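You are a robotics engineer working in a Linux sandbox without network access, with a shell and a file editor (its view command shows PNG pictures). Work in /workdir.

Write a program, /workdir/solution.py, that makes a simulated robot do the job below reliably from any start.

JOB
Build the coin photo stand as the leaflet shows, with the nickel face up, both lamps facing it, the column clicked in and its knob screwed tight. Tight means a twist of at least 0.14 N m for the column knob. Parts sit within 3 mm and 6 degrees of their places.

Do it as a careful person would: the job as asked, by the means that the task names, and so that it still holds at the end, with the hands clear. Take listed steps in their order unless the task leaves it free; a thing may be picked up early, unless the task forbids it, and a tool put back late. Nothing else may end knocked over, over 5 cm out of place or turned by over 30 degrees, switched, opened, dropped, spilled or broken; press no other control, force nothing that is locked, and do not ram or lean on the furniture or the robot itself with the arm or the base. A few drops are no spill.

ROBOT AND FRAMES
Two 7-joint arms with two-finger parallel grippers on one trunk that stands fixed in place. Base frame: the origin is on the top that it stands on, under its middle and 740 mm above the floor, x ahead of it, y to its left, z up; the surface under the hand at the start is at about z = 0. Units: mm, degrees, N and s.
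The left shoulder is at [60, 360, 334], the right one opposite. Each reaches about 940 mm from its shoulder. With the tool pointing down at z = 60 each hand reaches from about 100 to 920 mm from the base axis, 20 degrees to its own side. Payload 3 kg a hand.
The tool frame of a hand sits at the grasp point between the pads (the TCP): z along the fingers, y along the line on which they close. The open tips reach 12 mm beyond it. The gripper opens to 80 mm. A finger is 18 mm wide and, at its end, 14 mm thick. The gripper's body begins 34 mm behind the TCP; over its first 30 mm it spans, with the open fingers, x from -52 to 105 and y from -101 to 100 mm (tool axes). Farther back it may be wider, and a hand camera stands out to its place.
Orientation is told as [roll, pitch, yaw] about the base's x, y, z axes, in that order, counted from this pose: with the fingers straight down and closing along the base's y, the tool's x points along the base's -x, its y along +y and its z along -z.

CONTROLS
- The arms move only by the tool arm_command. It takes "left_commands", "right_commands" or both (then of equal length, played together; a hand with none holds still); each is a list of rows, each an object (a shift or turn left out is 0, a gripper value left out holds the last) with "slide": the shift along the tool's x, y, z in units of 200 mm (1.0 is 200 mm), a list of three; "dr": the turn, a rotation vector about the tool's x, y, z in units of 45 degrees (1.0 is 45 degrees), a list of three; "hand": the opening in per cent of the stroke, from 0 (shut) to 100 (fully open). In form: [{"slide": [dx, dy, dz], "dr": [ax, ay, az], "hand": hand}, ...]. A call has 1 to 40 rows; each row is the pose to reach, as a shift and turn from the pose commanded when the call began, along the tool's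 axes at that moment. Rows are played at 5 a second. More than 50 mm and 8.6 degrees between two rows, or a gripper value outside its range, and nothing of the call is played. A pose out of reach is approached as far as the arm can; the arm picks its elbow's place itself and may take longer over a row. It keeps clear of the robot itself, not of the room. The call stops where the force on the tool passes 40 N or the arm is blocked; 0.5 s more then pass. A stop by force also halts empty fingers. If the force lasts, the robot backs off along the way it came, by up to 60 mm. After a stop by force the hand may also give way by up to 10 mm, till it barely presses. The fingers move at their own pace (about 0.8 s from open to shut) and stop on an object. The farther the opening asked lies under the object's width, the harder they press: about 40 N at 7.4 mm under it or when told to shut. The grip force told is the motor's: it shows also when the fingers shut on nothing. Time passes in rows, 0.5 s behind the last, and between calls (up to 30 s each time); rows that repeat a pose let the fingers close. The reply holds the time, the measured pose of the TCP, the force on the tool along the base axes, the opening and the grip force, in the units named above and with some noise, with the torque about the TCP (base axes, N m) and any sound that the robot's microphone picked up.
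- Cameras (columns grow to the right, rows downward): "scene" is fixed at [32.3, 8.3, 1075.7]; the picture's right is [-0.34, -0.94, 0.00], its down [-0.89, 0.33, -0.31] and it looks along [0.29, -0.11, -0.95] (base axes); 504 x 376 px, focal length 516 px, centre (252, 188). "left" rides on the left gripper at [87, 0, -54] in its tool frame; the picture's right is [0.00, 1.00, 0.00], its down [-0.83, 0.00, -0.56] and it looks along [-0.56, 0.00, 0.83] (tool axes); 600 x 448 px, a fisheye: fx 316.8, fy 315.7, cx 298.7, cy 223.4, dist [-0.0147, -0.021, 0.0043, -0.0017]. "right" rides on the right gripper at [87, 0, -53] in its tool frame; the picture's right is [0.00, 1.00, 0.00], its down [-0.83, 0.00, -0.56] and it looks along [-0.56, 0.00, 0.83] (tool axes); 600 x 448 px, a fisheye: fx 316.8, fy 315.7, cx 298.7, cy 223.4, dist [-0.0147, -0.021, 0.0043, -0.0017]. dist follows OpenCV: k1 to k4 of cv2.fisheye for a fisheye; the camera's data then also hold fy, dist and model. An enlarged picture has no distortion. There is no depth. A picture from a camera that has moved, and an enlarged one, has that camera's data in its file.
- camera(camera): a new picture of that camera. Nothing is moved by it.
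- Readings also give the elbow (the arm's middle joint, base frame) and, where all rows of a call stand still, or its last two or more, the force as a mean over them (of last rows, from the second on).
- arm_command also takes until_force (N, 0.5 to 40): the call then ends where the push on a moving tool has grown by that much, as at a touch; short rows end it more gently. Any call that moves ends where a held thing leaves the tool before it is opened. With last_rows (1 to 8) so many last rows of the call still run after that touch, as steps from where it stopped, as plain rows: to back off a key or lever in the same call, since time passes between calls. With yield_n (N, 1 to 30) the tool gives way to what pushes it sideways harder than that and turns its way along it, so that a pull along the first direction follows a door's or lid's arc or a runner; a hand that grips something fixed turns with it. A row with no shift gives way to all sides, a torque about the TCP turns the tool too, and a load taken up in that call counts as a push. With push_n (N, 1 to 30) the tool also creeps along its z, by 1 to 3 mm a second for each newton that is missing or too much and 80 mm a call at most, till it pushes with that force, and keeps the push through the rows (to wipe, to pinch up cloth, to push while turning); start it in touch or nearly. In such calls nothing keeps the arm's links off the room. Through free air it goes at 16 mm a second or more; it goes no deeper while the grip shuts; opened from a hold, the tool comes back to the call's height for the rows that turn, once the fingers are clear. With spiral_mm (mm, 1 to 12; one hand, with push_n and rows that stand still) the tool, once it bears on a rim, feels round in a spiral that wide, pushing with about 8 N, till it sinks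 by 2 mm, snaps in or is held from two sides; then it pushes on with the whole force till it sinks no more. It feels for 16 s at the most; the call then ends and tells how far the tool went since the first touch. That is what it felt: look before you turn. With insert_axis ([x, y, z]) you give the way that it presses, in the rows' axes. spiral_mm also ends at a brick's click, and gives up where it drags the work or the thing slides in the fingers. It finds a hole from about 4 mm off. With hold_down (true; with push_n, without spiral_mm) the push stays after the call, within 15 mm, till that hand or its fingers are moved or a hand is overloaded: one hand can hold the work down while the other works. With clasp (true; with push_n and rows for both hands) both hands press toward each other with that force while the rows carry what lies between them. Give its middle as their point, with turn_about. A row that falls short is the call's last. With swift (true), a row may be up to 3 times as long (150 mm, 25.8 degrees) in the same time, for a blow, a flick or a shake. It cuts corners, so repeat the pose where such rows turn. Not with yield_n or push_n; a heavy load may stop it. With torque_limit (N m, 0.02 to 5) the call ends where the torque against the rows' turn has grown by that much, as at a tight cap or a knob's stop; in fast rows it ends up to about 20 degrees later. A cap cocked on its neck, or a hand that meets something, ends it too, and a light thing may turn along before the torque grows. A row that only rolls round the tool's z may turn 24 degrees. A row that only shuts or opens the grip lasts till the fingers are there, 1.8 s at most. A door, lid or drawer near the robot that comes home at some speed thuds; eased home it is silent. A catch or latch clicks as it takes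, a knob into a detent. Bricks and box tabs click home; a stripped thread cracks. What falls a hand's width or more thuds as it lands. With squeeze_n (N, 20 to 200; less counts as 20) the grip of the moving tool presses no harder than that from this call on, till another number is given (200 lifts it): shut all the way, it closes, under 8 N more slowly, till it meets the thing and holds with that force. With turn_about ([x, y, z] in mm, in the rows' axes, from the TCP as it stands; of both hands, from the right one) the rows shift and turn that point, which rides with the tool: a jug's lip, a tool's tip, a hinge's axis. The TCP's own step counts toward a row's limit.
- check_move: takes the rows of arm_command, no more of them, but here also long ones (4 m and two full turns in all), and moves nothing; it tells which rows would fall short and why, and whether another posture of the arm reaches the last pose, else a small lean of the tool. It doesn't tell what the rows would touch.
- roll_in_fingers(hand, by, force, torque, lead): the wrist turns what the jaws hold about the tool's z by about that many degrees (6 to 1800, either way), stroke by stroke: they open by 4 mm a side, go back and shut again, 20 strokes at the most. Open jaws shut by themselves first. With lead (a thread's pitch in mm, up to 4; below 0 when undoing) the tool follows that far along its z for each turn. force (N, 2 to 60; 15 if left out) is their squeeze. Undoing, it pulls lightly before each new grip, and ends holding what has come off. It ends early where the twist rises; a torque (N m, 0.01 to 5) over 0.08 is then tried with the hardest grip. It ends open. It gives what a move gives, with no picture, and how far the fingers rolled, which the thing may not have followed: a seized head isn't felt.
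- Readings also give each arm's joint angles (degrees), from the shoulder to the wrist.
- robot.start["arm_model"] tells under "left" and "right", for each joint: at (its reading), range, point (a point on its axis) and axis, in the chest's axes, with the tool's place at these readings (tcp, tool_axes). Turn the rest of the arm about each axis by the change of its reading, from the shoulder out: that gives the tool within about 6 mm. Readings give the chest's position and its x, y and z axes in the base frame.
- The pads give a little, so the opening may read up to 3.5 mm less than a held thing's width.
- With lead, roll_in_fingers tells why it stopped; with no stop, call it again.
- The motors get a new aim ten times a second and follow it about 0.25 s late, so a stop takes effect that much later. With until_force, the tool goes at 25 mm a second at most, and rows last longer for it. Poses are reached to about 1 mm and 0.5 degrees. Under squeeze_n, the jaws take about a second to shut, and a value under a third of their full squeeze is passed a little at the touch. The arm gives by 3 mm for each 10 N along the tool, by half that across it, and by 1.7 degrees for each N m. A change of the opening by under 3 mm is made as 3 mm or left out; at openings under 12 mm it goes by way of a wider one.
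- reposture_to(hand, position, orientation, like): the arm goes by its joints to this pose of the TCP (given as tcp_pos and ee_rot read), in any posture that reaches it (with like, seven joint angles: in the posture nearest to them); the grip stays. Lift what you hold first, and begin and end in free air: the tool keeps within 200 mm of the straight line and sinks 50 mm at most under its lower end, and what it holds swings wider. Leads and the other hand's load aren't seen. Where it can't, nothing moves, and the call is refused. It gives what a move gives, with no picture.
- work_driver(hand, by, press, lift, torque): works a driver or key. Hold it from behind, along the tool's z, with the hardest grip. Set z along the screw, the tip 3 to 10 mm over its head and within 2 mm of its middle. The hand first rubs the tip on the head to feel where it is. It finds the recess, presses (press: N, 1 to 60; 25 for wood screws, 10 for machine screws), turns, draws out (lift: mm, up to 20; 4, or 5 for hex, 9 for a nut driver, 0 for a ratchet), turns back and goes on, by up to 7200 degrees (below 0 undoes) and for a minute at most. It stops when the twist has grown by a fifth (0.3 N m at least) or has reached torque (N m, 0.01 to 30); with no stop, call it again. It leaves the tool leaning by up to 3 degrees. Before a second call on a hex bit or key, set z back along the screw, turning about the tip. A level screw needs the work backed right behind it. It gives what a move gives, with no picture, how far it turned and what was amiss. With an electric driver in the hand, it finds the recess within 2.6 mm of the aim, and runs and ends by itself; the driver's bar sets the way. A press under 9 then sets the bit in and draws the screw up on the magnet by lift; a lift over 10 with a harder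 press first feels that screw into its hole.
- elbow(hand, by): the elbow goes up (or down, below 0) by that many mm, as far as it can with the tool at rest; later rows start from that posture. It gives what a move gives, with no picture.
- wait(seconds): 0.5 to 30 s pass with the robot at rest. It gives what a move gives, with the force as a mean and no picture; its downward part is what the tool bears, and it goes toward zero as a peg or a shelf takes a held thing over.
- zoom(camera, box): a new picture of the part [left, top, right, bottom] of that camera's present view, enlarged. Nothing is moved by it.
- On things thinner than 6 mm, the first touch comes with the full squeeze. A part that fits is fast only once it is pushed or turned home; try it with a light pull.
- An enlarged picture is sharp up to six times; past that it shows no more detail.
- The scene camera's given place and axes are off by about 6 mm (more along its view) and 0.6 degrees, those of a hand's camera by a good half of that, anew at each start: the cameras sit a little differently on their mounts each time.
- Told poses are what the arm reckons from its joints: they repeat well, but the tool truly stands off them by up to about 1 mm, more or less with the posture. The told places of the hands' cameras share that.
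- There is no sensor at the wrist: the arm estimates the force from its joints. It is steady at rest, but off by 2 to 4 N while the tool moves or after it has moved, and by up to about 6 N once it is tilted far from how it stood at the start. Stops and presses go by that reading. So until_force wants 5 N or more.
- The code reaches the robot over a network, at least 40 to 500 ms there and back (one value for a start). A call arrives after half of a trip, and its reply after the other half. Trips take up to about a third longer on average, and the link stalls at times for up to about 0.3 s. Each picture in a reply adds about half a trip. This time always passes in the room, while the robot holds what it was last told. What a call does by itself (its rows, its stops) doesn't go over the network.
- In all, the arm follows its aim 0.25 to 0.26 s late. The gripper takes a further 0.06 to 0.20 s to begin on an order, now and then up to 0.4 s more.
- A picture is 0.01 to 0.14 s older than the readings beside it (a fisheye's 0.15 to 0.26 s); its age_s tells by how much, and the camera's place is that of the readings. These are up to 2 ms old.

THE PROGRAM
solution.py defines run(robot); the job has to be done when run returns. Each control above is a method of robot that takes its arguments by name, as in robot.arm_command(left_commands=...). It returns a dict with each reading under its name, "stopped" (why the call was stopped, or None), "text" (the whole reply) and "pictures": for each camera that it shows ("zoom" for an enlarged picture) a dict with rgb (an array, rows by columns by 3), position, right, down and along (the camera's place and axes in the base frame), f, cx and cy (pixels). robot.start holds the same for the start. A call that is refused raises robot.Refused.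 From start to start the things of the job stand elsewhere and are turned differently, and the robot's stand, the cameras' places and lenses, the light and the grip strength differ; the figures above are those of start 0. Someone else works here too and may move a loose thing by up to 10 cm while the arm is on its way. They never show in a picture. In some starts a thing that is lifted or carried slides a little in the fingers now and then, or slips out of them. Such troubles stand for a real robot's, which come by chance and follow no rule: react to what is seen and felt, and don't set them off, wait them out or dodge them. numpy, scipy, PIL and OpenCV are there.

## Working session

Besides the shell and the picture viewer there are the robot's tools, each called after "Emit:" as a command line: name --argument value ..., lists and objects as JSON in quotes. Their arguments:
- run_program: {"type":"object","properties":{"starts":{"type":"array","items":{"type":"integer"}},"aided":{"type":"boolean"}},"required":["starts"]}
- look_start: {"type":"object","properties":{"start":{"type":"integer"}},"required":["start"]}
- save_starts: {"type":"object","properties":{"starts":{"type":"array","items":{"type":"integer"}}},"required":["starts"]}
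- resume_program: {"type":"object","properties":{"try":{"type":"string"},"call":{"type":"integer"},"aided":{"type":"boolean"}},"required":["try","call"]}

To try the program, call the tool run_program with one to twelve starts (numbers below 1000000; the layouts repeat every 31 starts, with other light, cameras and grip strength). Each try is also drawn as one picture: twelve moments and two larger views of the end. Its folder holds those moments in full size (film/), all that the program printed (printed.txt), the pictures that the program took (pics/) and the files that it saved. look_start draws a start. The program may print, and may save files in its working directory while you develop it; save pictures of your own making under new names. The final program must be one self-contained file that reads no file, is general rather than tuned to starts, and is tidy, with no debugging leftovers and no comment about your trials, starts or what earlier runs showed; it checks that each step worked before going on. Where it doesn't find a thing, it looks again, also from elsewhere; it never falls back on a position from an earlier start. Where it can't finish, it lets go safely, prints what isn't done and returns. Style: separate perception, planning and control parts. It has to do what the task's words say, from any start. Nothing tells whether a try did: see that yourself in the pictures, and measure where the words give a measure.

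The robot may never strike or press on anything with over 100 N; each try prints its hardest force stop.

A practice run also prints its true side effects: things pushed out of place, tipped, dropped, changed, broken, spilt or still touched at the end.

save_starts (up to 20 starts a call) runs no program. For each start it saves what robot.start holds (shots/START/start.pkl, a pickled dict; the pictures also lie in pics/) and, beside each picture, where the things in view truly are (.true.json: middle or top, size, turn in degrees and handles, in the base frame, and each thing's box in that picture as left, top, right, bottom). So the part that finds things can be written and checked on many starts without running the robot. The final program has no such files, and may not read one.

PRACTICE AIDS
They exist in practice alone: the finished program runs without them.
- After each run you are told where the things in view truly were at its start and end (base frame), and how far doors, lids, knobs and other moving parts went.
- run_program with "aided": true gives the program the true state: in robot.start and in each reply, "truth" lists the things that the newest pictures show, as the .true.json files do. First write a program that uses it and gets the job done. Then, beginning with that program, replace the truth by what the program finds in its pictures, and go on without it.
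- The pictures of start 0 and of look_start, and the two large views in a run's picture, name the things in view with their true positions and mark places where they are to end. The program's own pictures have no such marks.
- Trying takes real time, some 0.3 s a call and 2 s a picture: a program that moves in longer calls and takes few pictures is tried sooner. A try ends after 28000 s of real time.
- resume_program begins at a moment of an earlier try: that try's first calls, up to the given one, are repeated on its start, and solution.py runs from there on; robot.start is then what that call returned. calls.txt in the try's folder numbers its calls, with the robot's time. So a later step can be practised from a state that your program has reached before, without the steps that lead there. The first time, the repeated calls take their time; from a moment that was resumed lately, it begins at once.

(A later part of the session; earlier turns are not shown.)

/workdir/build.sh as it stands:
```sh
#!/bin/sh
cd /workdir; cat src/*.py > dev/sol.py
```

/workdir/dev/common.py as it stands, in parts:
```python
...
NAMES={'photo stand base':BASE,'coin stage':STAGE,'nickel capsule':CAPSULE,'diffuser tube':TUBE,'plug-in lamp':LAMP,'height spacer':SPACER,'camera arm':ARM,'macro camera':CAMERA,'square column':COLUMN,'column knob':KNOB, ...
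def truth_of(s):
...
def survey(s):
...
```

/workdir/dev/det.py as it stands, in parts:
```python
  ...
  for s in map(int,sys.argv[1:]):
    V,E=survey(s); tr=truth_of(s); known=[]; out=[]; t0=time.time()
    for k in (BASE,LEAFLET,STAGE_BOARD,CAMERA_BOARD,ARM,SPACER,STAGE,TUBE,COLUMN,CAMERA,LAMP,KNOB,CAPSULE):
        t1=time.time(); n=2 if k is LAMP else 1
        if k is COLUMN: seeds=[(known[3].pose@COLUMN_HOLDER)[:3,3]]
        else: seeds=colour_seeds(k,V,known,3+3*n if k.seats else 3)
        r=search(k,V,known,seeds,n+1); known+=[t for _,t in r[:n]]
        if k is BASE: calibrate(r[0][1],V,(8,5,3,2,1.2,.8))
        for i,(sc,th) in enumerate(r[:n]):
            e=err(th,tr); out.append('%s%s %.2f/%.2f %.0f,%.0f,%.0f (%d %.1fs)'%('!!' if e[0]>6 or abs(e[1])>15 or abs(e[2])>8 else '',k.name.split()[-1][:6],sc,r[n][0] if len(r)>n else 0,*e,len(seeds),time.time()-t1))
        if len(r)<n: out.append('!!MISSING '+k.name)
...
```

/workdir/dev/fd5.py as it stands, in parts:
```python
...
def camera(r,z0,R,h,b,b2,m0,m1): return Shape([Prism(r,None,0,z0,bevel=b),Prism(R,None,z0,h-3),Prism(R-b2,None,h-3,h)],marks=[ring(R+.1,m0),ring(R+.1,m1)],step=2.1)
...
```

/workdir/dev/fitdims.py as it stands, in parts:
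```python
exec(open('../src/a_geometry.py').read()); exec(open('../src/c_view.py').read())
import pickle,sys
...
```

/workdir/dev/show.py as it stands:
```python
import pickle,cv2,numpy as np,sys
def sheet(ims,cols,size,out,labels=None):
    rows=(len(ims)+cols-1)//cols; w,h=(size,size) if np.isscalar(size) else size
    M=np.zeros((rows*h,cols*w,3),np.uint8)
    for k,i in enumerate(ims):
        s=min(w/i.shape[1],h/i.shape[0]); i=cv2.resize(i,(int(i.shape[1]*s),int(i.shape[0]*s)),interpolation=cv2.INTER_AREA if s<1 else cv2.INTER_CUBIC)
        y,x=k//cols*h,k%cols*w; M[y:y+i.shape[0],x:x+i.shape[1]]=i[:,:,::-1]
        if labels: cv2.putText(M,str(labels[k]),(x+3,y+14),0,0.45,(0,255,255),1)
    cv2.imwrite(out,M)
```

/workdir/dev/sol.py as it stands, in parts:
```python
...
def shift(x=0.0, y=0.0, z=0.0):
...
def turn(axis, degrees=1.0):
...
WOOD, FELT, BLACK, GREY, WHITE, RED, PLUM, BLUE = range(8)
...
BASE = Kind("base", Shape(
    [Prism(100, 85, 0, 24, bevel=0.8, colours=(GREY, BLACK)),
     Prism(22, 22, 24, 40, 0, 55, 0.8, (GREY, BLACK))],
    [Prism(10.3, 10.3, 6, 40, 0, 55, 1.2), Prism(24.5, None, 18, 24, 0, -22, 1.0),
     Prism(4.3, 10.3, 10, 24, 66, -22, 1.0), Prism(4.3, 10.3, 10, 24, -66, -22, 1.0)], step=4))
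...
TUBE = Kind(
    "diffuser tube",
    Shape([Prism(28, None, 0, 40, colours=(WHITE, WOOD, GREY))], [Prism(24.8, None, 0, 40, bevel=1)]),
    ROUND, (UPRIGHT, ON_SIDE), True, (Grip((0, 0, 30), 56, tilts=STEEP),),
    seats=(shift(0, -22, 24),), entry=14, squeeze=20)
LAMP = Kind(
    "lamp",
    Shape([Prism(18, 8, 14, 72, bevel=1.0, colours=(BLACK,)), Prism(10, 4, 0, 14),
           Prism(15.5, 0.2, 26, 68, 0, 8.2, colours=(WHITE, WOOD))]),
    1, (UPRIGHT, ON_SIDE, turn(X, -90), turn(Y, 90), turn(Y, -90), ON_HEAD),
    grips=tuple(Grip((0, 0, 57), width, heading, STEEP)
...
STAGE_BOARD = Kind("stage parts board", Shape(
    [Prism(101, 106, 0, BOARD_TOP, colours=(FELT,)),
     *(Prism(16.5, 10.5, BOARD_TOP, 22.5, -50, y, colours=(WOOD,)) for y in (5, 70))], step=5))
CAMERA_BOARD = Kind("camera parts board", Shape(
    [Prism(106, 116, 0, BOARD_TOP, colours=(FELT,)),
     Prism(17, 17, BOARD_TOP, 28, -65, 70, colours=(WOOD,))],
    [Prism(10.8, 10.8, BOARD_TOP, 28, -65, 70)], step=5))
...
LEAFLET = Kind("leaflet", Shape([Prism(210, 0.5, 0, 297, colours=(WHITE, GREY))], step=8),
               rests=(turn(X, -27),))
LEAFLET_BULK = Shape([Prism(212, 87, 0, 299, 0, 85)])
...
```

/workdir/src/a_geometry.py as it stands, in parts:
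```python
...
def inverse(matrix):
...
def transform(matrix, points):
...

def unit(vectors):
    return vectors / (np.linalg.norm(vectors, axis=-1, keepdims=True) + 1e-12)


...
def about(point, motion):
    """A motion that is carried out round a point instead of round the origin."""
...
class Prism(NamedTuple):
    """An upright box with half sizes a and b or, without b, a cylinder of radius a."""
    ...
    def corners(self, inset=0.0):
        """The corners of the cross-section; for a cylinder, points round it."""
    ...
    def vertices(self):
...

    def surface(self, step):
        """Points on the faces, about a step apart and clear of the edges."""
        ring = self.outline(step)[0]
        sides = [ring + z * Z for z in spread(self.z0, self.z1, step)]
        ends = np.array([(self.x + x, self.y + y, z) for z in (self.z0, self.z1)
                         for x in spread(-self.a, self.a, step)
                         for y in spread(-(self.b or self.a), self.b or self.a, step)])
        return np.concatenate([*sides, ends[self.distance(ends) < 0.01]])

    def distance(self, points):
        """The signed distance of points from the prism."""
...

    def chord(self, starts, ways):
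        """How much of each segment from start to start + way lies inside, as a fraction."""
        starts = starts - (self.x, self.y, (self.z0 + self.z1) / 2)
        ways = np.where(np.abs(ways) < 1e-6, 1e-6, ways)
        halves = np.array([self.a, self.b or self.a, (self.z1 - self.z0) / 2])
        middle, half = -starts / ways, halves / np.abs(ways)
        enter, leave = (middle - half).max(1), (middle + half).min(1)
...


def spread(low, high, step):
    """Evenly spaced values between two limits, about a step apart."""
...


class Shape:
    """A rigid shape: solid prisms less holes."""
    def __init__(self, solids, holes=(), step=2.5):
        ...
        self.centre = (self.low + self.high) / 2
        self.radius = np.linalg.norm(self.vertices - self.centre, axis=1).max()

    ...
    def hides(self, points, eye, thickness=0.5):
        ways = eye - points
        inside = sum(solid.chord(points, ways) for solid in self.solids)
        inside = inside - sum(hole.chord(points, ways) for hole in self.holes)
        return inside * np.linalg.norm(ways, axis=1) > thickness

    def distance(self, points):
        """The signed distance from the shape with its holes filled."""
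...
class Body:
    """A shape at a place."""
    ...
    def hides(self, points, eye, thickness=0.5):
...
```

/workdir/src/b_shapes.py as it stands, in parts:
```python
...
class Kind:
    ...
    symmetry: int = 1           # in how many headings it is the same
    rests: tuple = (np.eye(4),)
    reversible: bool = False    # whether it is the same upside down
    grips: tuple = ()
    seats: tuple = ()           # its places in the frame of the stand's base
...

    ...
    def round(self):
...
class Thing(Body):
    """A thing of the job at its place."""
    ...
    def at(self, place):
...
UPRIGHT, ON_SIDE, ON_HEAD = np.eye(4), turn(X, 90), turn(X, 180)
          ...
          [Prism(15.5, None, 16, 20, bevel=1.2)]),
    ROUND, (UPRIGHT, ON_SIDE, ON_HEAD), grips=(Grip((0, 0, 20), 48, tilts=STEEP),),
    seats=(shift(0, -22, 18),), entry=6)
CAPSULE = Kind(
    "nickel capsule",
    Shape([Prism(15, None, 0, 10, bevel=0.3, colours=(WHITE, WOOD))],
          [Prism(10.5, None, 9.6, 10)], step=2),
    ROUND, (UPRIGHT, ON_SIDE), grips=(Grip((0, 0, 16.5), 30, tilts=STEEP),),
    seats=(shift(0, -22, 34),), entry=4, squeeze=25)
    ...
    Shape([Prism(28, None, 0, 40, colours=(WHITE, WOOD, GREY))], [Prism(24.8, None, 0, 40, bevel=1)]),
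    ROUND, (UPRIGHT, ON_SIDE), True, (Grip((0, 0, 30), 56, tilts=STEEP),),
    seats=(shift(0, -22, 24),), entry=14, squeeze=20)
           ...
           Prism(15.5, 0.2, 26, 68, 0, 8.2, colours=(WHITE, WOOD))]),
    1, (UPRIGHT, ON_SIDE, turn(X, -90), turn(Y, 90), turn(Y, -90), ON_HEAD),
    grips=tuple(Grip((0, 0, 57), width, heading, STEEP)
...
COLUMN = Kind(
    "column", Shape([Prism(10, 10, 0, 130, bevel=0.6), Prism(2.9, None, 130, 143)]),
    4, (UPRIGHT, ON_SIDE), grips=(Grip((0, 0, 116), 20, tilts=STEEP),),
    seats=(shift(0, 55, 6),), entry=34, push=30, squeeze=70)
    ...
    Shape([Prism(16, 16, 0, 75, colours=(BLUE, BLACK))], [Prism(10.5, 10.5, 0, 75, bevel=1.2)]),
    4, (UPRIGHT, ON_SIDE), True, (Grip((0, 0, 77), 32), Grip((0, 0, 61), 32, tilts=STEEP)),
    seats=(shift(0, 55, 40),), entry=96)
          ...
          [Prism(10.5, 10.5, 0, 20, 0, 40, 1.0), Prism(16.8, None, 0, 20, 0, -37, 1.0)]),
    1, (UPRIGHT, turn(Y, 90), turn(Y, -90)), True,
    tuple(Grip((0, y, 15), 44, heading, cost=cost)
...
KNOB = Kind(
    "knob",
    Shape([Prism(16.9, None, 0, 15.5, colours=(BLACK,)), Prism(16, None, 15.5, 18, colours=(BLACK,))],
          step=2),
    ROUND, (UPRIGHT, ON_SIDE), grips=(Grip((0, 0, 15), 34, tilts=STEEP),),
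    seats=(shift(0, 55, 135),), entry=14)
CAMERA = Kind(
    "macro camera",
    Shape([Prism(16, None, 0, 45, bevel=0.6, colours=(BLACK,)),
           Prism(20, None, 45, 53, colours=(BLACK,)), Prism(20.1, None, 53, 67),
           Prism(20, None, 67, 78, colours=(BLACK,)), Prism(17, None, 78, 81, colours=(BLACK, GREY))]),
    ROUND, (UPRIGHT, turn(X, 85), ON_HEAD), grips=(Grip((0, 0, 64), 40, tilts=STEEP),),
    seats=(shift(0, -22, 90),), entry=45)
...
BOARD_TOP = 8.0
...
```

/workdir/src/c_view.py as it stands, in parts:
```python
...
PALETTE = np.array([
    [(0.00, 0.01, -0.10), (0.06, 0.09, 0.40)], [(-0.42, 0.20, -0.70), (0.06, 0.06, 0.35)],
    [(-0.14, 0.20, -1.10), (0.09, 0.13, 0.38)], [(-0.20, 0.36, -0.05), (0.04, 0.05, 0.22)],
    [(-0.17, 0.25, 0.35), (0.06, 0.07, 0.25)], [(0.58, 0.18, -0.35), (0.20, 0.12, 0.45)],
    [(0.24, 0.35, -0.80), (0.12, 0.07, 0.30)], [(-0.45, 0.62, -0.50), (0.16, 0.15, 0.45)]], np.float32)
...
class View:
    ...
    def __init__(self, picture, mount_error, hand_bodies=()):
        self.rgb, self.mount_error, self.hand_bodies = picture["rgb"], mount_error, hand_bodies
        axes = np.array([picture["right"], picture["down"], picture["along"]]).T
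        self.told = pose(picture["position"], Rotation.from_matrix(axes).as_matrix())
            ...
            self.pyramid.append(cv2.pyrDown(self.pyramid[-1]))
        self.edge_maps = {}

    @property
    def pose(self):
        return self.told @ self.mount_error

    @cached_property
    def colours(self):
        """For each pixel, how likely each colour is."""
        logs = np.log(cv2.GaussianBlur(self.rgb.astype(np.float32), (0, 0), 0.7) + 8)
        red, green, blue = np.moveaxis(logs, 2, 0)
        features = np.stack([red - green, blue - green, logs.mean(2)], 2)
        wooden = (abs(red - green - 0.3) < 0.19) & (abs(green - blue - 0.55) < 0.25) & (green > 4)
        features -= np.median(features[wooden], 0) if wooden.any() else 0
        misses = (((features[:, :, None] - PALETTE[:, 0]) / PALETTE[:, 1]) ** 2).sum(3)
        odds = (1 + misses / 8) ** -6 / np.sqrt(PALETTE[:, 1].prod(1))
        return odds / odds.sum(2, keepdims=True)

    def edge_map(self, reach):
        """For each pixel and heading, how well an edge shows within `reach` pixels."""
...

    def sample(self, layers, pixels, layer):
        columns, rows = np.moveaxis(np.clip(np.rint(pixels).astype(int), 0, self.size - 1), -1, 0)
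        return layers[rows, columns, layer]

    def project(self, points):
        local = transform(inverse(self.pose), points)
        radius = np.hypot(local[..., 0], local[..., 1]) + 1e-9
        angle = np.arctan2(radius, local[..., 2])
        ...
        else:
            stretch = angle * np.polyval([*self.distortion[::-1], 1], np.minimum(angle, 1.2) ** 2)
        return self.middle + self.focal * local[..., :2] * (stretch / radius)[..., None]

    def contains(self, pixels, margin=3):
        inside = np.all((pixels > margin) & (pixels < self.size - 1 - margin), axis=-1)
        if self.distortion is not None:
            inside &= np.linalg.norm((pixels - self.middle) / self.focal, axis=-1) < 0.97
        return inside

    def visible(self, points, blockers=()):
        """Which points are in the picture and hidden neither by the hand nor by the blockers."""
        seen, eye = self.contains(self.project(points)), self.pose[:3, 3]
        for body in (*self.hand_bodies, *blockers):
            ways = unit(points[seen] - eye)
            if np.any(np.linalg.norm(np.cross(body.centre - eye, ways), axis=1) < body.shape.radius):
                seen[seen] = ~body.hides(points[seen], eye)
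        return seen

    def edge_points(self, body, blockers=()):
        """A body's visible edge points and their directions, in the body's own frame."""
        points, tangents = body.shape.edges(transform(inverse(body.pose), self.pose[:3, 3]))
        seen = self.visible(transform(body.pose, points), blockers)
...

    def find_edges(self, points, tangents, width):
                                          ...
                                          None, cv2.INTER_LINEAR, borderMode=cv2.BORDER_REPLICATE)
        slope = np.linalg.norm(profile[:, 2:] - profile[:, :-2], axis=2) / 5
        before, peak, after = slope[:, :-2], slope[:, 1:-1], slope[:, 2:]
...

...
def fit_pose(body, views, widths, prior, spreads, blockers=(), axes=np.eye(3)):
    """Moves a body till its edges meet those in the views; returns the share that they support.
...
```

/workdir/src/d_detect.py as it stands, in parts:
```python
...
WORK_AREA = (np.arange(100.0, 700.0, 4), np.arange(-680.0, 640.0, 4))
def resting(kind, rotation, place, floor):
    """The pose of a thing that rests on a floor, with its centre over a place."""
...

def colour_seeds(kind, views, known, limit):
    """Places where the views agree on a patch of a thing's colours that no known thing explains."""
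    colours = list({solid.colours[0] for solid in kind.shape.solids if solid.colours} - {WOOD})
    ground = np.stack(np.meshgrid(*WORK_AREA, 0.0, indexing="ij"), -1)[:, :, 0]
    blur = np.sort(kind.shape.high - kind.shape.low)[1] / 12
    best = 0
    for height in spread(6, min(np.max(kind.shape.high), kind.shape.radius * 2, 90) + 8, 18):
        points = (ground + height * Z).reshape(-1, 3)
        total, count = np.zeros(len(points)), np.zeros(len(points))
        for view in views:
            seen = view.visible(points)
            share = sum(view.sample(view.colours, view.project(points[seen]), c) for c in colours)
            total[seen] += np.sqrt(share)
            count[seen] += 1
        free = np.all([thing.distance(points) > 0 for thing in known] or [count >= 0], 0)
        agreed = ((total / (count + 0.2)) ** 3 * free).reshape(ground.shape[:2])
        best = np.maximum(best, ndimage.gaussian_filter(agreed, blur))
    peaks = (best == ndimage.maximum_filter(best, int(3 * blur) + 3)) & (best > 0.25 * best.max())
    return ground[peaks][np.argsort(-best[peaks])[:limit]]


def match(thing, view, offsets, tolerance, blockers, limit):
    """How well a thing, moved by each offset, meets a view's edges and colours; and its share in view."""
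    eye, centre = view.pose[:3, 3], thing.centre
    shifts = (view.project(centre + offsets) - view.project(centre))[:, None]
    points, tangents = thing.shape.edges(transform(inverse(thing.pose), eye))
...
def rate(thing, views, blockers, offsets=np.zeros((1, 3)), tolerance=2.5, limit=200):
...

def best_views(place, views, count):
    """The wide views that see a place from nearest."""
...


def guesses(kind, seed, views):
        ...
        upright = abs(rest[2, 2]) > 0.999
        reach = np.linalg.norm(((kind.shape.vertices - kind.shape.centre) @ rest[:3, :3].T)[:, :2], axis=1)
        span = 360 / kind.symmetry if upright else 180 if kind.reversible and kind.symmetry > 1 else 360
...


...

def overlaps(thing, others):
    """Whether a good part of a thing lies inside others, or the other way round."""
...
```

View /workdir/dev/m2.png

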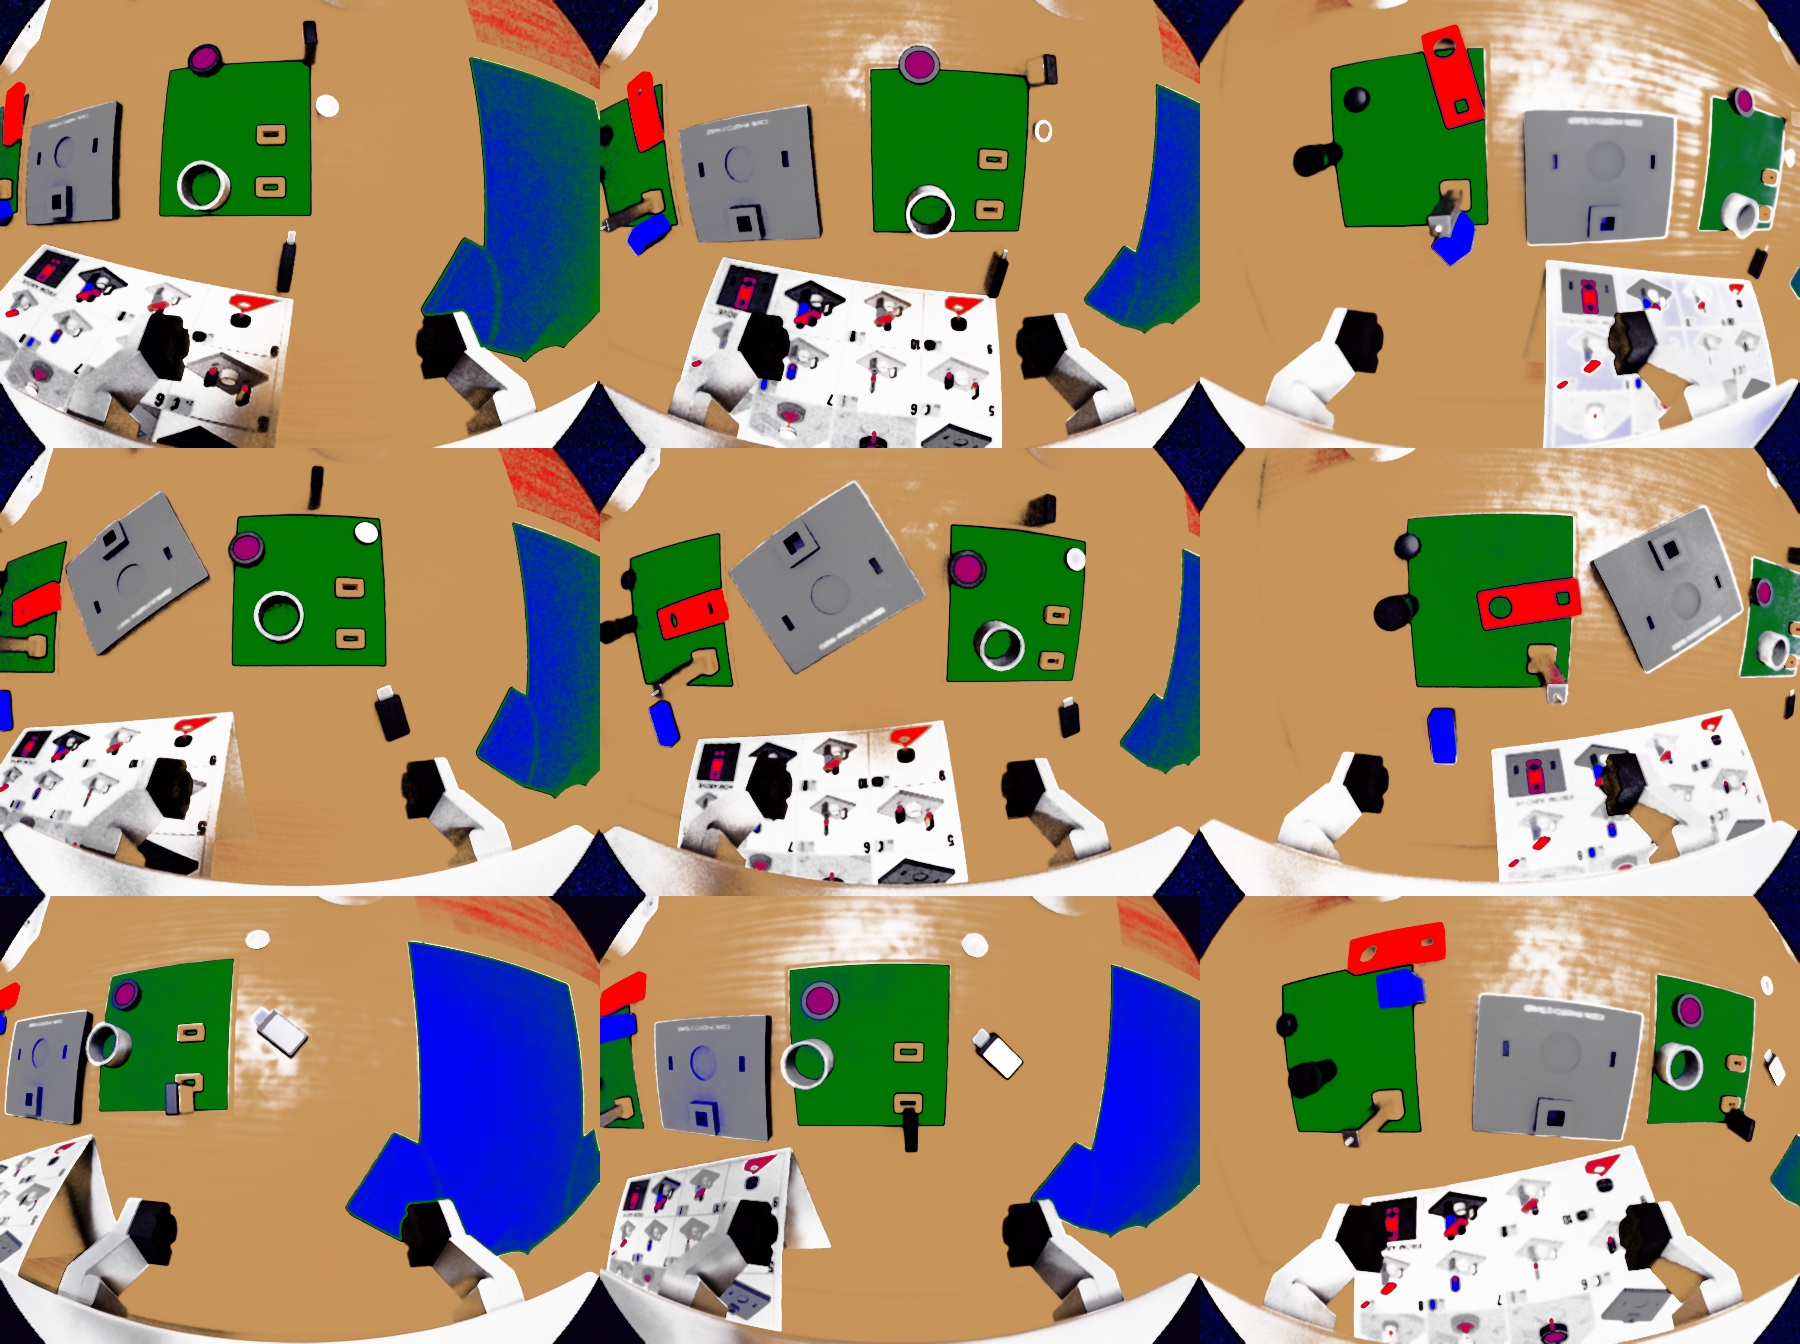

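```bash
cd /workdir; python - <<'E'
s=open('src/a_geometry.py').read()
s=s.replace('''def unit(vectors):
    return vectors / (np.linalg.norm(vectors, axis=-1, keepdims=True) + 1e-12)
''','''def length(vectors):
    return np.sqrt(np.einsum("...i,...i", vectors, vectors))


def unit(vectors):
    return vectors / (length(vectors)[..., None] + 1e-12)


def cross(a, b):
    return a[..., [1, 2, 0]] * b[..., [2, 0, 1]] - a[..., [2, 0, 1]] * b[..., [1, 2, 0]]
''').replace('np.cross','cross')
a=s.index('    def chord'); b=s.index('def spread')
s=s[:a]+'''    def chord(self, points, eye):
        """How much of the line from each point to an eye lies inside, as a fraction."""
        x, y, z = (points - (self.x, self.y, (self.z0 + self.z1) / 2)).T
        dx, dy, dz = (eye - points + 1e-7).T
        spans = [(-z / dz, (self.z1 - self.z0) / 2 / abs(dz))]
        if self.b is None:
            square = dx * dx + dy * dy
            middle = -(x * dx + y * dy) / square
            rest = middle * middle - (x * x + y * y - self.a ** 2) / square
            spans.append((middle, np.sqrt(np.maximum(rest, 0))))
        else:
            spans += [(-x / dx, self.a / abs(dx)), (-y / dy, self.b / abs(dy))]
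        enter, leave = 0, 1
        for middle, half in spans:
            enter, leave = np.maximum(enter, middle - half), np.minimum(leave, middle + half)
        return np.maximum(leave - enter, 0)


'''+s[b:]
s=s.replace('''        ways = eye - points
        inside = sum(solid.chord(points, ways) for solid in self.solids)
        inside = inside - sum(hole.chord(points, ways) for hole in self.holes)
        return inside * np.linalg.norm(ways, axis=1) > thickness
''','''        inside = sum(solid.chord(points, eye) for solid in self.solids)
        inside = inside - sum(hole.chord(points, eye) for hole in self.holes)
        return inside * length(eye - points) > thickness
''').replace("np.linalg.norm(self.vertices - self.centre, axis=1)","length(self.vertices - self.centre)")
open('src/a_geometry.py','w').write(s)

s=open('src/c_view.py').read().replace('np.cross','cross')
s=s.replace('''        self.rgb, self.mount_error, self.hand_bodies = picture["rgb"], mount_error, hand_bodies
''','''        self.rgb, self.mount_error = picture["rgb"], mount_error
''').replace('''        self.edge_maps = {}
''','''        self.edge_maps = {}
        self.clear = self._clear_part(hand_bodies)

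    def _clear_part(self, hand_bodies):
        """The pixels that show neither the hand nor the dark border."""
        mask = np.zeros(self.rgb.shape[:2], np.uint8)
        mask[3:-3, 3:-3] = 1
        if self.distortion is not None:
            rows, columns = np.indices(mask.shape)
            mask[np.hypot(columns - self.middle[0], rows - self.middle[1]) > 0.97 * self.focal[0]] = 0
        for body in hand_bodies:
            for solid in body.shape.solids:
                for y in spread(-solid.b, solid.b, 10):
                    piece = solid._replace(b=solid.b / max(2, round(solid.b / 5)), y=solid.y + y)
                    outline = np.clip(self.project(transform(body.pose, piece.vertices())), -9e3, 9e3)
                    cv2.fillConvexPoly(mask, cv2.convexHull(outline.astype(np.int32)), 0)
        return mask[:, :, None] > 0
''')
a=s.index('    def sample('); b=s.index('    def project')
s=s[:a]+'''    def sample(self, layers, pixels, layer):
        columns, rows = (np.minimum(np.maximum(pixels[..., axis] + 0.5, 0), self.size[axis] - 1).astype(int)
                         for axis in (0, 1))
        return layers[rows, columns, layer]

'''+s[b:]
s=s.replace('''        local = transform(inverse(self.pose), points)
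''','''        camera = self.pose
        local = (points - camera[:3, 3]) @ camera[:3, :3]
''').replace('''            stretch = angle * np.polyval([*self.distortion[::-1], 1], np.minimum(angle, 1.2) ** 2)
''','''            square, (k1, k2, k3, k4) = np.minimum(angle, 1.2) ** 2, self.distortion
            stretch = angle * (1 + square * (k1 + square * (k2 + square * (k3 + square * k4))))
''')
a=s.index('    def contains'); b=s.index('    def edge_points')
s=s[:a]+'''    def visible(self, points, blockers=()):
        """Which points are in the picture and hidden neither by the hand nor by the blockers."""
        seen, eye = self.sample(self.clear, self.project(points), 0), self.pose[:3, 3]
        ways = unit(points - eye)
        for body in blockers:
            to_body = body.centre - eye
            near = seen & ((ways @ to_body) ** 2 > to_body @ to_body - body.shape.radius ** 2)
            if near.any():
                seen[near] = ~body.hides(points[near], eye)
        return seen

'''+s[b:]
s=s.replace("np.linalg.norm(profile[:, 2:] - profile[:, :-2], axis=2)","length(profile[:, 2:] - profile[:, :-2])")
open('src/c_view.py','w').write(s)

s=open('src/d_detect.py').read().replace('np.cross','cross')
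a=s.index('def colour_seeds'); b=s.index('def match')
s=s[:a]+'''class ColourMap:
    """The colours on which the views agree, at several heights over the table."""

    def __init__(self, views, blockers=()):
        self.points = np.stack(np.meshgrid(*WORK_AREA, (8.0, 20, 32, 46, 62, 80), indexing="ij"), -1)
        points = self.points.reshape(-1, 3)
        total, count = np.zeros((len(points), len(PALETTE) + 1), np.float32), np.zeros(len(points))
        for view in views:
            seen = view.visible(points, blockers)
            layers = np.dstack([np.sqrt(view.colours), view.edge_map(4).max(2)])
            total[seen] += view.sample(layers, view.project(points[seen]), slice(None))
            count[seen] += 1
        agreed = (total / (count[:, None] + 0.3)).reshape(*self.points.shape[:3], -1)
        self.colours, self.edges = agreed[..., :-1] ** 3, agreed[..., -1]

    def seeds(self, kind, known, limit):
        """Places with a patch of a thing's colours and size that no known thing explains."""
        colours = list({solid.colours[0] for solid in kind.shape.solids if solid.colours} - {WOOD})
        patches = self.colours[..., colours].sum(-1) * (self.edges if kind.seats else 1)
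        patches *= self.points[..., 2] < 2 * kind.shape.radius
        for thing in known:
            near = patches > 0.03
            patches[near] *= thing.distance(self.points[near] - 3 * Z * bool(thing.kind.seats)) > (
                6 if thing.kind.seats or thing.kind is BASE else -1)
        blur = np.sort(kind.shape.high - kind.shape.low)[1] / 9
        best = ndimage.gaussian_filter(patches, (blur, blur, 0)).max(2)
        peaks = (best == ndimage.maximum_filter(best, int(2 * blur) + 1)) & (best > 0.1 * best.max())
        return self.points[:, :, 0][peaks][np.argsort(-best[peaks])[:limit]]


'''+s[b:]
s=s.replace("np.linalg.norm(((kind.shape.vertices - kind.shape.centre) @ rest[:3, :3].T)[:, :2], axis=1)","length(((kind.shape.vertices - kind.shape.centre) @ rest[:3, :3].T)[:, :2])").replace("np.linalg.norm","length")
open('src/d_detect.py','w').write(s)
s=open('dev/det.py').read()
s=s.replace("t0=time.time()\n","t0=time.time(); cm=ColourMap(V)\n").replace("colour_seeds(k,V,known,3+3*n if k.seats else 3)","cm.seeds(k,known,2+2*n if k.seats else 2+(k in(STAGE_BOARD,CAMERA_BOARD)))").replace("        for i,(sc,th)","        if k is LEAFLET: cm=ColourMap(V,[Body(LEAFLET_BULK,known[-1].pose)])\n        for i,(sc,th)")
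open('dev/det.py','w').write(s)
E
./build.sh; cd dev; export OMP_NUM_THREADS=1; python det.py 0 1 & python det.py 2 3; wait
```

```text
2 28s base 0.81/0.22 2,0,-0 (1 2.8s) | !!leafle 0.40/0.36 50,0,16 (1 2.1s) | board 0.78/0.77 3,0,-0 (3 2.0s) | board 0.69/0.69 4,0,-0 (3 2.1s) | arm 0.94/0.00 2,2,-0 (4 2.7s) | spacer 0.77/0.22 2,0,-0 (4 1.3s) | stage 0.78/0.36 2,0,0 (4 1.2s) | !!tube 0.28/0.26 382,95,0 (4 1.0s) | column 0.84/0.67 3,0,1 (1 1.3s) | camera 0.70/0.33 3,1,0 (4 2.3s) | !!lamp 0.40/0.28 361,93,-178 (6 5.6s) | !!lamp 0.37/0.28 412,107,-88 (6 5.6s) | knob 0.54/0.38 3,6,0 (4 1.2s) | capsul 0.61/0.49 2,6,0 (4 0.9s)
0 30s base 0.87/0.32 1,0,-0 (1 3.0s) | !!leafle 0.78/0.70 6,0,-1 (2 1.8s) | board 0.89/0.89 3,0,0 (3 2.2s) | board 0.71/0.71 4,0,0 (3 2.1s) | arm 0.91/0.00 2,1,0 (4 3.0s) | spacer 0.73/0.23 1,0,-0 (4 1.3s) | stage 0.77/0.33 2,1,0 (4 1.3s) | tube 0.67/0.32 1,0,0 (4 1.1s) | column 0.81/0.58 2,0,-1 (1 1.3s) | camera 0.63/0.26 2,0,0 (4 2.3s) | lamp 0.66/0.45 2,-1,0 (6 6.3s) | !!lamp 0.46/0.45 174,-3,0 (6 6.3s) | knob 0.61/0.21 3,1,0 (4 1.1s) | capsul 0.63/0.46 3,-1,0 (4 1.0s)
3 28s base 0.79/0.44 0,0,-0 (1 2.6s) | !!leafle 0.71/0.48 18,-0,-0 (1 1.5s) | board 0.86/0.86 1,0,0 (3 2.1s) | board 0.73/0.73 3,0,-0 (3 2.4s) | arm 0.93/0.00 1,1,-0 (4 3.5s) | spacer 0.89/0.31 2,0,-1 (4 1.4s) | stage 0.77/0.35 1,1,0 (4 1.2s) | !!tube 0.34/0.28 250,84,0 (4 0.9s) | column 0.83/0.62 2,0,1 (1 1.1s) | camera 0.55/0.27 1,-1,0 (4 2.1s) | lamp 0.67/0.34 1,-1,0 (6 5.3s) | !!lamp 0.56/0.34 226,-1,0 (6 5.3s) | knob 0.63/0.36 2,5,0 (4 1.2s) | capsul 0.75/0.52 0,0,0 (4 1.0s)
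1 28s base 0.83/0.46 2,0,-0 (1 2.7s) | !!leafle 0.66/0.40 15,-0,-1 (1 1.5s) | board 0.81/0.81 3,0,0 (3 2.2s) | board 0.78/0.77 5,0,-0 (3 2.6s) | arm 0.95/0.00 2,1,0 (4 3.6s) | spacer 0.87/0.13 2,-0,0 (4 1.4s) | stage 0.77/0.36 2,1,0 (4 1.3s) | !!tube 0.32/0.31 397,92,0 (4 0.9s) | column 0.84/0.63 2,1,1 (1 1.2s) | camera 0.68/0.30 3,0,0 (4 2.1s) | lamp 0.69/0.38 2,-1,0 (6 5.1s) | !!lamp 0.38/0.38 408,2,0 (6 5.1s) | knob 0.56/0.30 5,6,0 (4 1.0s) | !!capsul 0.64/0.36 3,109,0 (4 0.9s)
```

```bash
cd /workdir/dev; cat > m1.py <<'E'
from common import *
ims=[]
for s in (1,2,3):
    V,E=survey(s); tr=truth_of(s); t=[t for t in tr if 'leaflet' in t['name']][0]
    T=shift(*t['centre'][:2],0)@turn(Z,t['yaw'])@shift(0,-96,0)@turn(X,-27)
    cm=ColourMap(V,[Body(LEAFLET_BULK,T)])
    for k,cols in ((TUBE,[WHITE]),(LAMP,[BLACK,WHITE])):
        im=np.dstack([(cm.colours[...,cols].sum(-1)*cm.edges).max(2)*400]*3).clip(0,255).astype('u1').copy()
        for i,p in enumerate(cm.seeds(k,[],12)): cv2.putText(im,str(i),(int((p[1]+680)/4),int((p[0]-100)/4)),0,.3,(255,255,0))
        for t in tr:
            if NAMES[t['name']] is k: cv2.circle(im,(int((t['centre'][1]+680)/4),int((t['centre'][0]-100)/4)),9,(255,0,0))
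        ims.append(im)
sheet(ims,2,(880,400),'m2.png')
E
python m1.py
```

```text
(no output)
```

View /workdir/dev/m2.png

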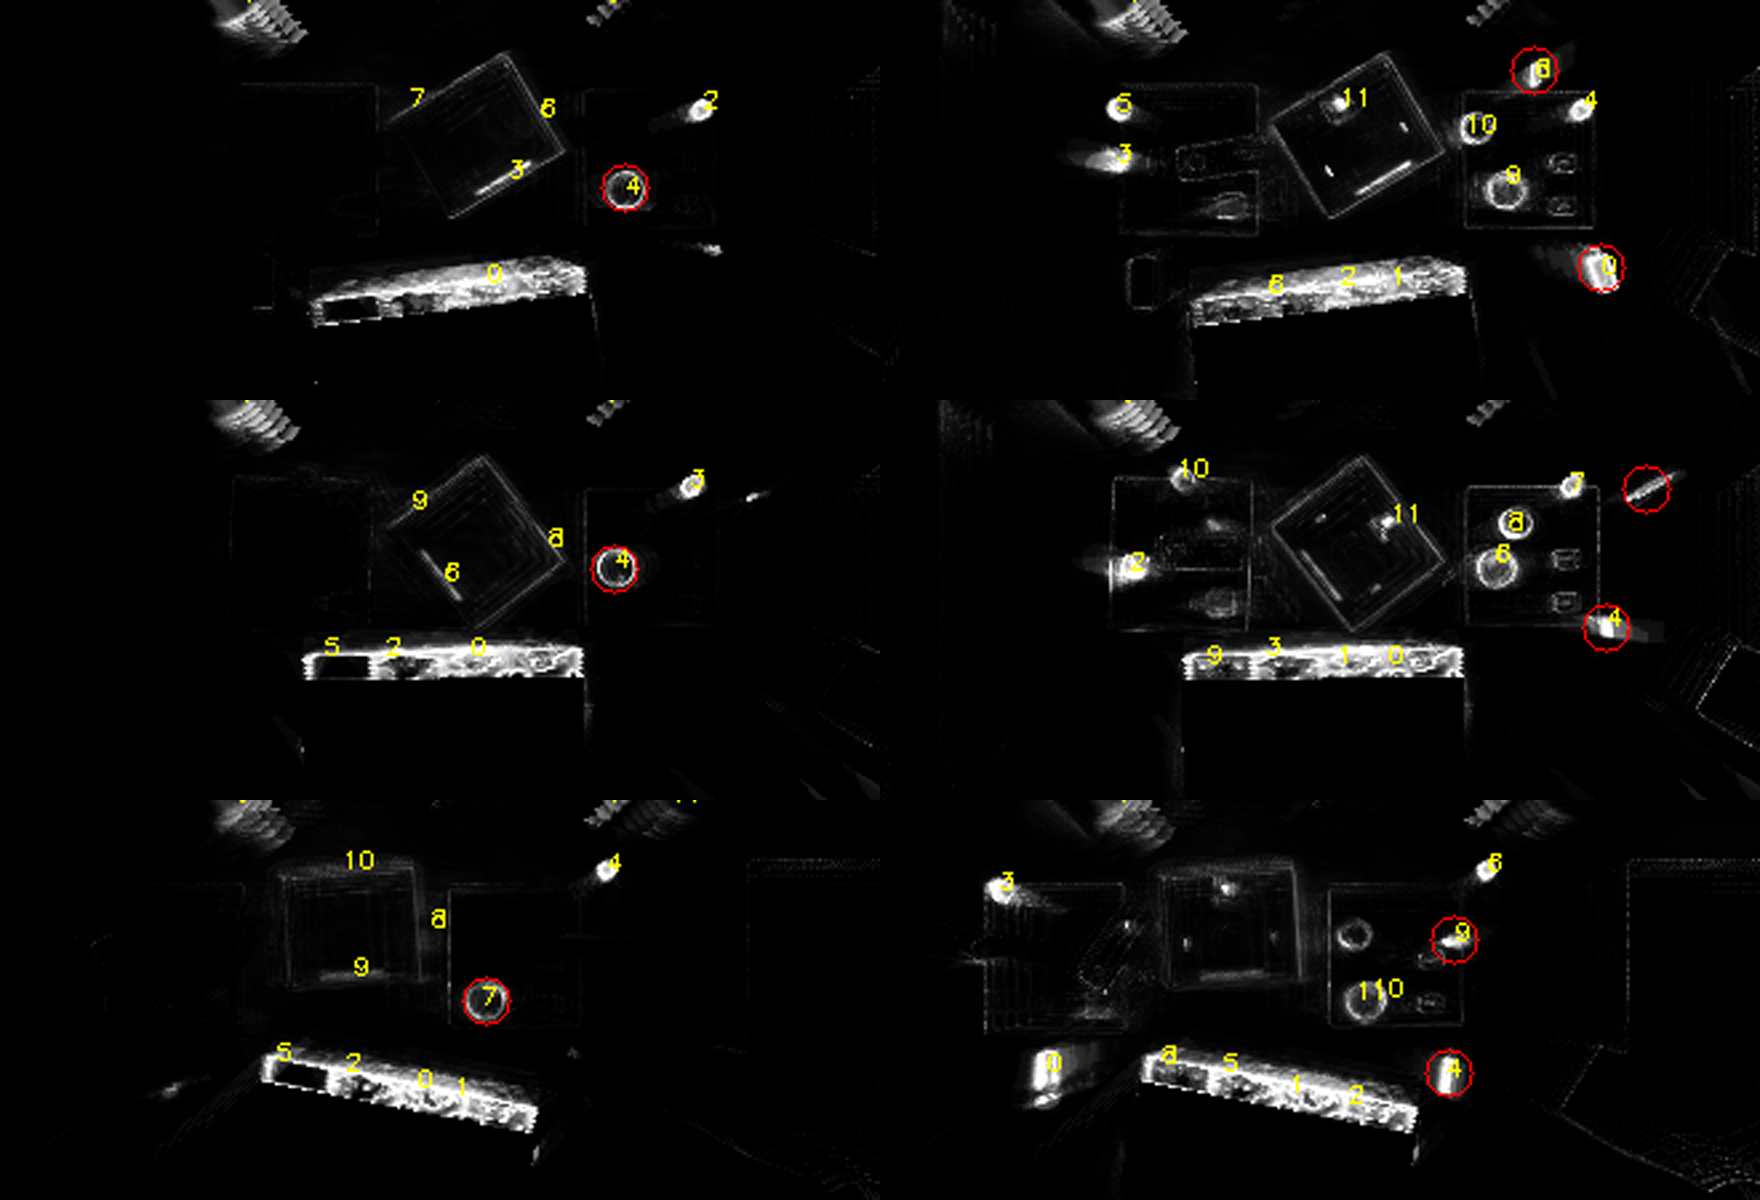

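```bash
cd /workdir; python - <<'E'
s=open('src/c_view.py').read()
a=s.index('        self.clear = self._clear_part'); b=s.index('    @cached_property\n    def colours')
s=s[:a]+'''        rows, columns = np.indices(self.rgb.shape[:2])
        self.clear = ~self.covered(hand_bodies)
        self.clear[:3] = self.clear[-3:] = self.clear[:, :3] = self.clear[:, -3:] = False
        if self.distortion is not None:
            self.clear[np.hypot(columns - self.middle[0], rows - self.middle[1]) > 0.97 * self.focal[0]] = False

    def covered(self, bodies):
        """The pixels that show any of these bodies."""
        mask = np.zeros((*self.rgb.shape[:2], 1), np.uint8)
        for body in bodies:
            for solid in body.shape.solids:
                pixels = self.project(transform(body.pose, solid.rim))
                cv2.fillConvexPoly(mask, cv2.convexHull(np.clip(pixels, -9e3, 9e3).astype(np.int32)), 1)
        return mask > 0

'''+s[b:]
s=s.replace("transform(body.pose, solid.rim)","transform(body.pose, solid.rims())")
open('src/c_view.py','w').write(s)
s=open('src/a_geometry.py').read()
s=s.replace('''    def surface(self, step):''','''    def rims(self):
        """Points along the borders of both ends."""
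        ring = np.concatenate([self.corners(), self.outline(15)[0]])
        return np.concatenate([ring + z * Z for z in (self.z0, self.z1)])

    def surface(self, step):''')
open('src/a_geometry.py','w').write(s)
s=open('src/b_shapes.py').read()
s=s.replace('''    rests: tuple = (np.eye(4),)
''','''    rests: tuple = (np.eye(4),)
    rare_rests: tuple = ()      # those that it takes only after a fall
''').replace('''    reversible: bool = False ''','''    reversible: bool = False ''')
s=s.replace("ROUND, (UPRIGHT, ON_SIDE, ON_HEAD), grips","ROUND, (UPRIGHT,), (ON_SIDE, ON_HEAD), grips")
s=s.replace("ROUND, (UPRIGHT, ON_SIDE), grips","ROUND, (UPRIGHT,), (ON_SIDE,), grips")
s=s.replace("ROUND, (UPRIGHT, ON_SIDE), True","ROUND, (UPRIGHT,), (ON_SIDE,), True")
s=s.replace("turn(Y, -90), ON_HEAD),","turn(Y, -90)), (ON_HEAD,),")
s=s.replace("4, (UPRIGHT, ON_SIDE), grips","4, (UPRIGHT,), (ON_SIDE,), grips").replace("4, (UPRIGHT, ON_SIDE), True","4, (UPRIGHT, ON_SIDE), (), True")
s=s.replace("1, (UPRIGHT, turn(Y, 90), turn(Y, -90)), True","1, (UPRIGHT,), (turn(Y, 90),), True").replace("(UPRIGHT, turn(X, 85), ON_HEAD), grips","(UPRIGHT, turn(X, 85)), (ON_HEAD,), grips")
s=s.replace('''PALM = ''','''ROBOT_FEET = Body(Shape([Prism(125, 105, 0, 140, 25, side * 360) for side in (1, -1)]
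                        + [Prism(50, 45, 0, 1100)]), np.eye(4))
PALM = ''')
open('src/b_shapes.py','w').write(s)

s=open('src/d_detect.py').read()
a=s.index('class ColourMap'); b=s.index('def match')
s=s[:a]+'''def colour_seeds(kind, views, known, limit):
    """Places where the views agree on a patch of a thing's colours that no known thing explains."""
    colours = list({solid.colours[0] for solid in kind.shape.solids if solid.colours} - {WOOD})
    heights = [z for z in (8.0, 22, 36, 52, 72) if z < 2 * kind.shape.radius]
    grid = np.stack(np.meshgrid(*WORK_AREA, heights, indexing="ij"), -1)
    explained = [ROBOT_FEET, *(thing for thing in known if thing.kind.seats or thing.kind is LEAFLET)]
    total = 0
    for view in views:
        clear = view.clear[..., 0] & ~ndimage.binary_dilation(view.covered(explained)[..., 0], iterations=3)
        patches = np.sqrt(view.colours[..., colours].sum(2))
        edges = view.edge_map(4).max(2) if kind.seats else clear
        layers = np.dstack([patches * clear, edges * clear, clear])
        total = total + view.sample(layers, view.project(grid), slice(None))
    patches, edges = (total[..., layer] / (total[..., 2] + 0.5) for layer in (0, 1))
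    patches = patches ** 3 * edges
    for thing in known:
        near = patches > 0.02
        patches[near] *= thing.distance(grid[near]) > (5 if thing.kind is BASE else -1)
    blur = np.sort(kind.shape.high - kind.shape.low)[1] / 9
    best = ndimage.gaussian_filter(patches, (blur, blur, 0)).max(2)
    peaks = (best == ndimage.maximum_filter(best, int(2 * blur) + 1)) & (best > 0.1 * best.max())
    return grid[:, :, 0][peaks][np.argsort(-best[peaks])[:limit]]


'''+s[b:]
a=s.index('def best_views'); b=s.index('def overlaps')
s=s[:a]+'''def best_views(kind, place, views, count):
    """The wide views that show the most of a thing's surroundings, from nearest."""
    around = place * (1, 1, 0) + 0.6 * kind.shape.radius * np.array([X, -X, Y, -Y, Z, 0 * Z])
    worth = {view: view.visible(around).mean() ** 2 / length(view.pose[:3, 3] - place)
             for view in views if view.distortion is not None}
    return [view for view in sorted(worth, key=worth.get, reverse=True)[:count] if worth[view]]


def slide(things, views, tolerance, steps):
    """Each thing with its score, shifted over the table to where it fits best."""
    offsets = tolerance * np.array([(x, y, 0) for x in range(-steps, steps + 1)
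                                    for y in range(-steps, steps + 1)])
    scores = [rate(thing, views, (), offsets, tolerance, 50) for thing in things]
    return [(score.max(), thing.at(pose(offsets[score.argmax()]) @ thing.pose))
            for score, thing in zip(scores, things)]


def trials(kind, rest, seed, tolerance):
    """A thing at a seed in all the headings that can be told apart."""
    upright = abs(rest[2, 2]) > 0.999
    reach = length(((kind.shape.vertices - kind.shape.centre) @ rest[:3, :3].T)[:, :2]).max()
    span = 360 / kind.symmetry if upright else 180 if kind.reversible and kind.symmetry > 1 else 360
    headings = [0] if upright and kind.round else spread(0, span, 150 * tolerance / reach)
    floor = BOARD_TOP / 2 if kind.seats else 0
    return [Thing(kind, resting(kind, turn(Z, heading) @ rest, seed, floor)) for heading in headings]


def ranked(scored):
    return sorted(scored, key=lambda entry: -entry[0])


def search(kind, views, known, seeds, count=1):
    """The things of a kind near these seeds that fit the views best, each with its score."""
    tolerance = max(3.0, kind.shape.radius / 14)
    blockers = [other for other in known if other.shape.high[2] > 30]
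    guesses, fitted, chosen = [], [], []
    for seed in seeds:
        near = best_views(kind, seed, views, 3)
        for index, rest in enumerate(kind.rests + kind.rare_rests if near else ()):
            odds = 1 if index < len(kind.rests) else 0.75
            best = ranked(slide(trials(kind, rest, seed, tolerance), near, tolerance, 7))[:3]
            guesses += [(odds * score, odds, thing) for score, thing in best]
    for _, odds, thing in ranked(guesses)[:10 * count]:
        near = best_views(kind, thing.centre, views, 5)
        if not near:
            continue
        if tolerance > 5:
            turned = [thing.at(about(thing.centre, turn(Z, by)) @ thing.pose) for by in range(-8, 9, 2)]
            thing = ranked(slide(turned, near, 4, round(tolerance / 3)))[0][1]
        lean, rise = (8, 4) if kind.seats else (0.1, 0.3)
        fit_pose(thing, near, (3, 1.8, 1), thing.pose, (20, 20, rise, lean, lean, 20), blockers)
        if not overlaps(thing, known):
            fitted.append((odds * rate(thing, near, blockers)[0], thing))
    for score, thing in ranked(fitted):
        if len(chosen) < count and not overlaps(thing, [other for _, other in chosen]):
            chosen.append((score, thing))
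    return chosen


'''+s[b:]
open('src/d_detect.py','w').write(s)
s=open('dev/det.py').read()
s=s.replace("; cm=ColourMap(V)\n","\n").replace("cm.seeds(k,known,","colour_seeds(k,V,known,").replace("        if k is LEAFLET: cm=ColourMap(V,[Body(LEAFLET_BULK,known[-1].pose)])\n","").replace("STAGE,TUBE,COLUMN,CAMERA,LAMP,KNOB,CAPSULE","STAGE,COLUMN,CAMERA,TUBE,CAPSULE,KNOB,LAMP")
s=s.replace("'%s%s %.2f/%.2f %.0f,%.0f,%.0f (%d %.1fs)'","'%s%s %.2f/%.2f %.0f,%.0f,%.0f'").replace(",len(seeds),time.time()-t1","").replace("[:6]","[:4]")
open('dev/det.py','w').write(s)
E
./build.sh; cd dev; export OMP_NUM_THREADS=1; python det.py 0 1 4 5 6 8 & python det.py 2 3 9 10 12 13; wait
```

```text
Traceback (most recent call last):
  File "/workdir/dev/det.py", line 10, in <module>
    V,E=survey(s); tr=truth_of(s); known=[]; out=[]; t0=time.time()
        ~~~~~~^^^
  File "/workdir/dev/common.py", line 24, in survey
    if n=='wide': v=View(p,E[h],[Body(fingers(80),T),Body(PALM,T)]); v.hand=h; V.append(v)
                    ~~~~^^^^^^^^^^^^^^^^^^^^^^^^^^^^^^^^^^^^^^^^^^^
  File "/workdir/dev/sol.py", line 457, in __init__
    self.clear = ~self.covered(hand_bodies)
                  ~~~~~~~~~~~~^^^^^^^^^^^^^
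  File "/workdir/dev/sol.py", line 467, in covered
    pixels = self.project(transform(body.pose, solid.rims()))
  File "/workdir/dev/sol.py", line 502, in project
    camera = self.pose
             ^^^^^^^^^
AttributeError: 'View' object has no attribute 'pose'
Traceback (most recent call last):
  File "/workdir/dev/det.py", line 10, in <module>
    V,E=survey(s); tr=truth_of(s); known=[]; out=[]; t0=time.time()
        ~~~~~~^^^
  File "/workdir/dev/common.py", line 24, in survey
    if n=='wide': v=View(p,E[h],[Body(fingers(80),T),Body(PALM,T)]); v.hand=h; V.append(v)
                    ~~~~^^^^^^^^^^^^^^^^^^^^^^^^^^^^^^^^^^^^^^^^^^^
  File "/workdir/dev/sol.py", line 457, in __init__
    self.clear = ~self.covered(hand_bodies)
                  ~~~~~~~~~~~~^^^^^^^^^^^^^
  File "/workdir/dev/sol.py", line 467, in covered
    pixels = self.project(transform(body.pose, solid.rims()))
  File "/workdir/dev/sol.py", line 502, in project
    camera = self.pose
             ^^^^^^^^^
AttributeError: 'View' object has no attribute 'pose'
```

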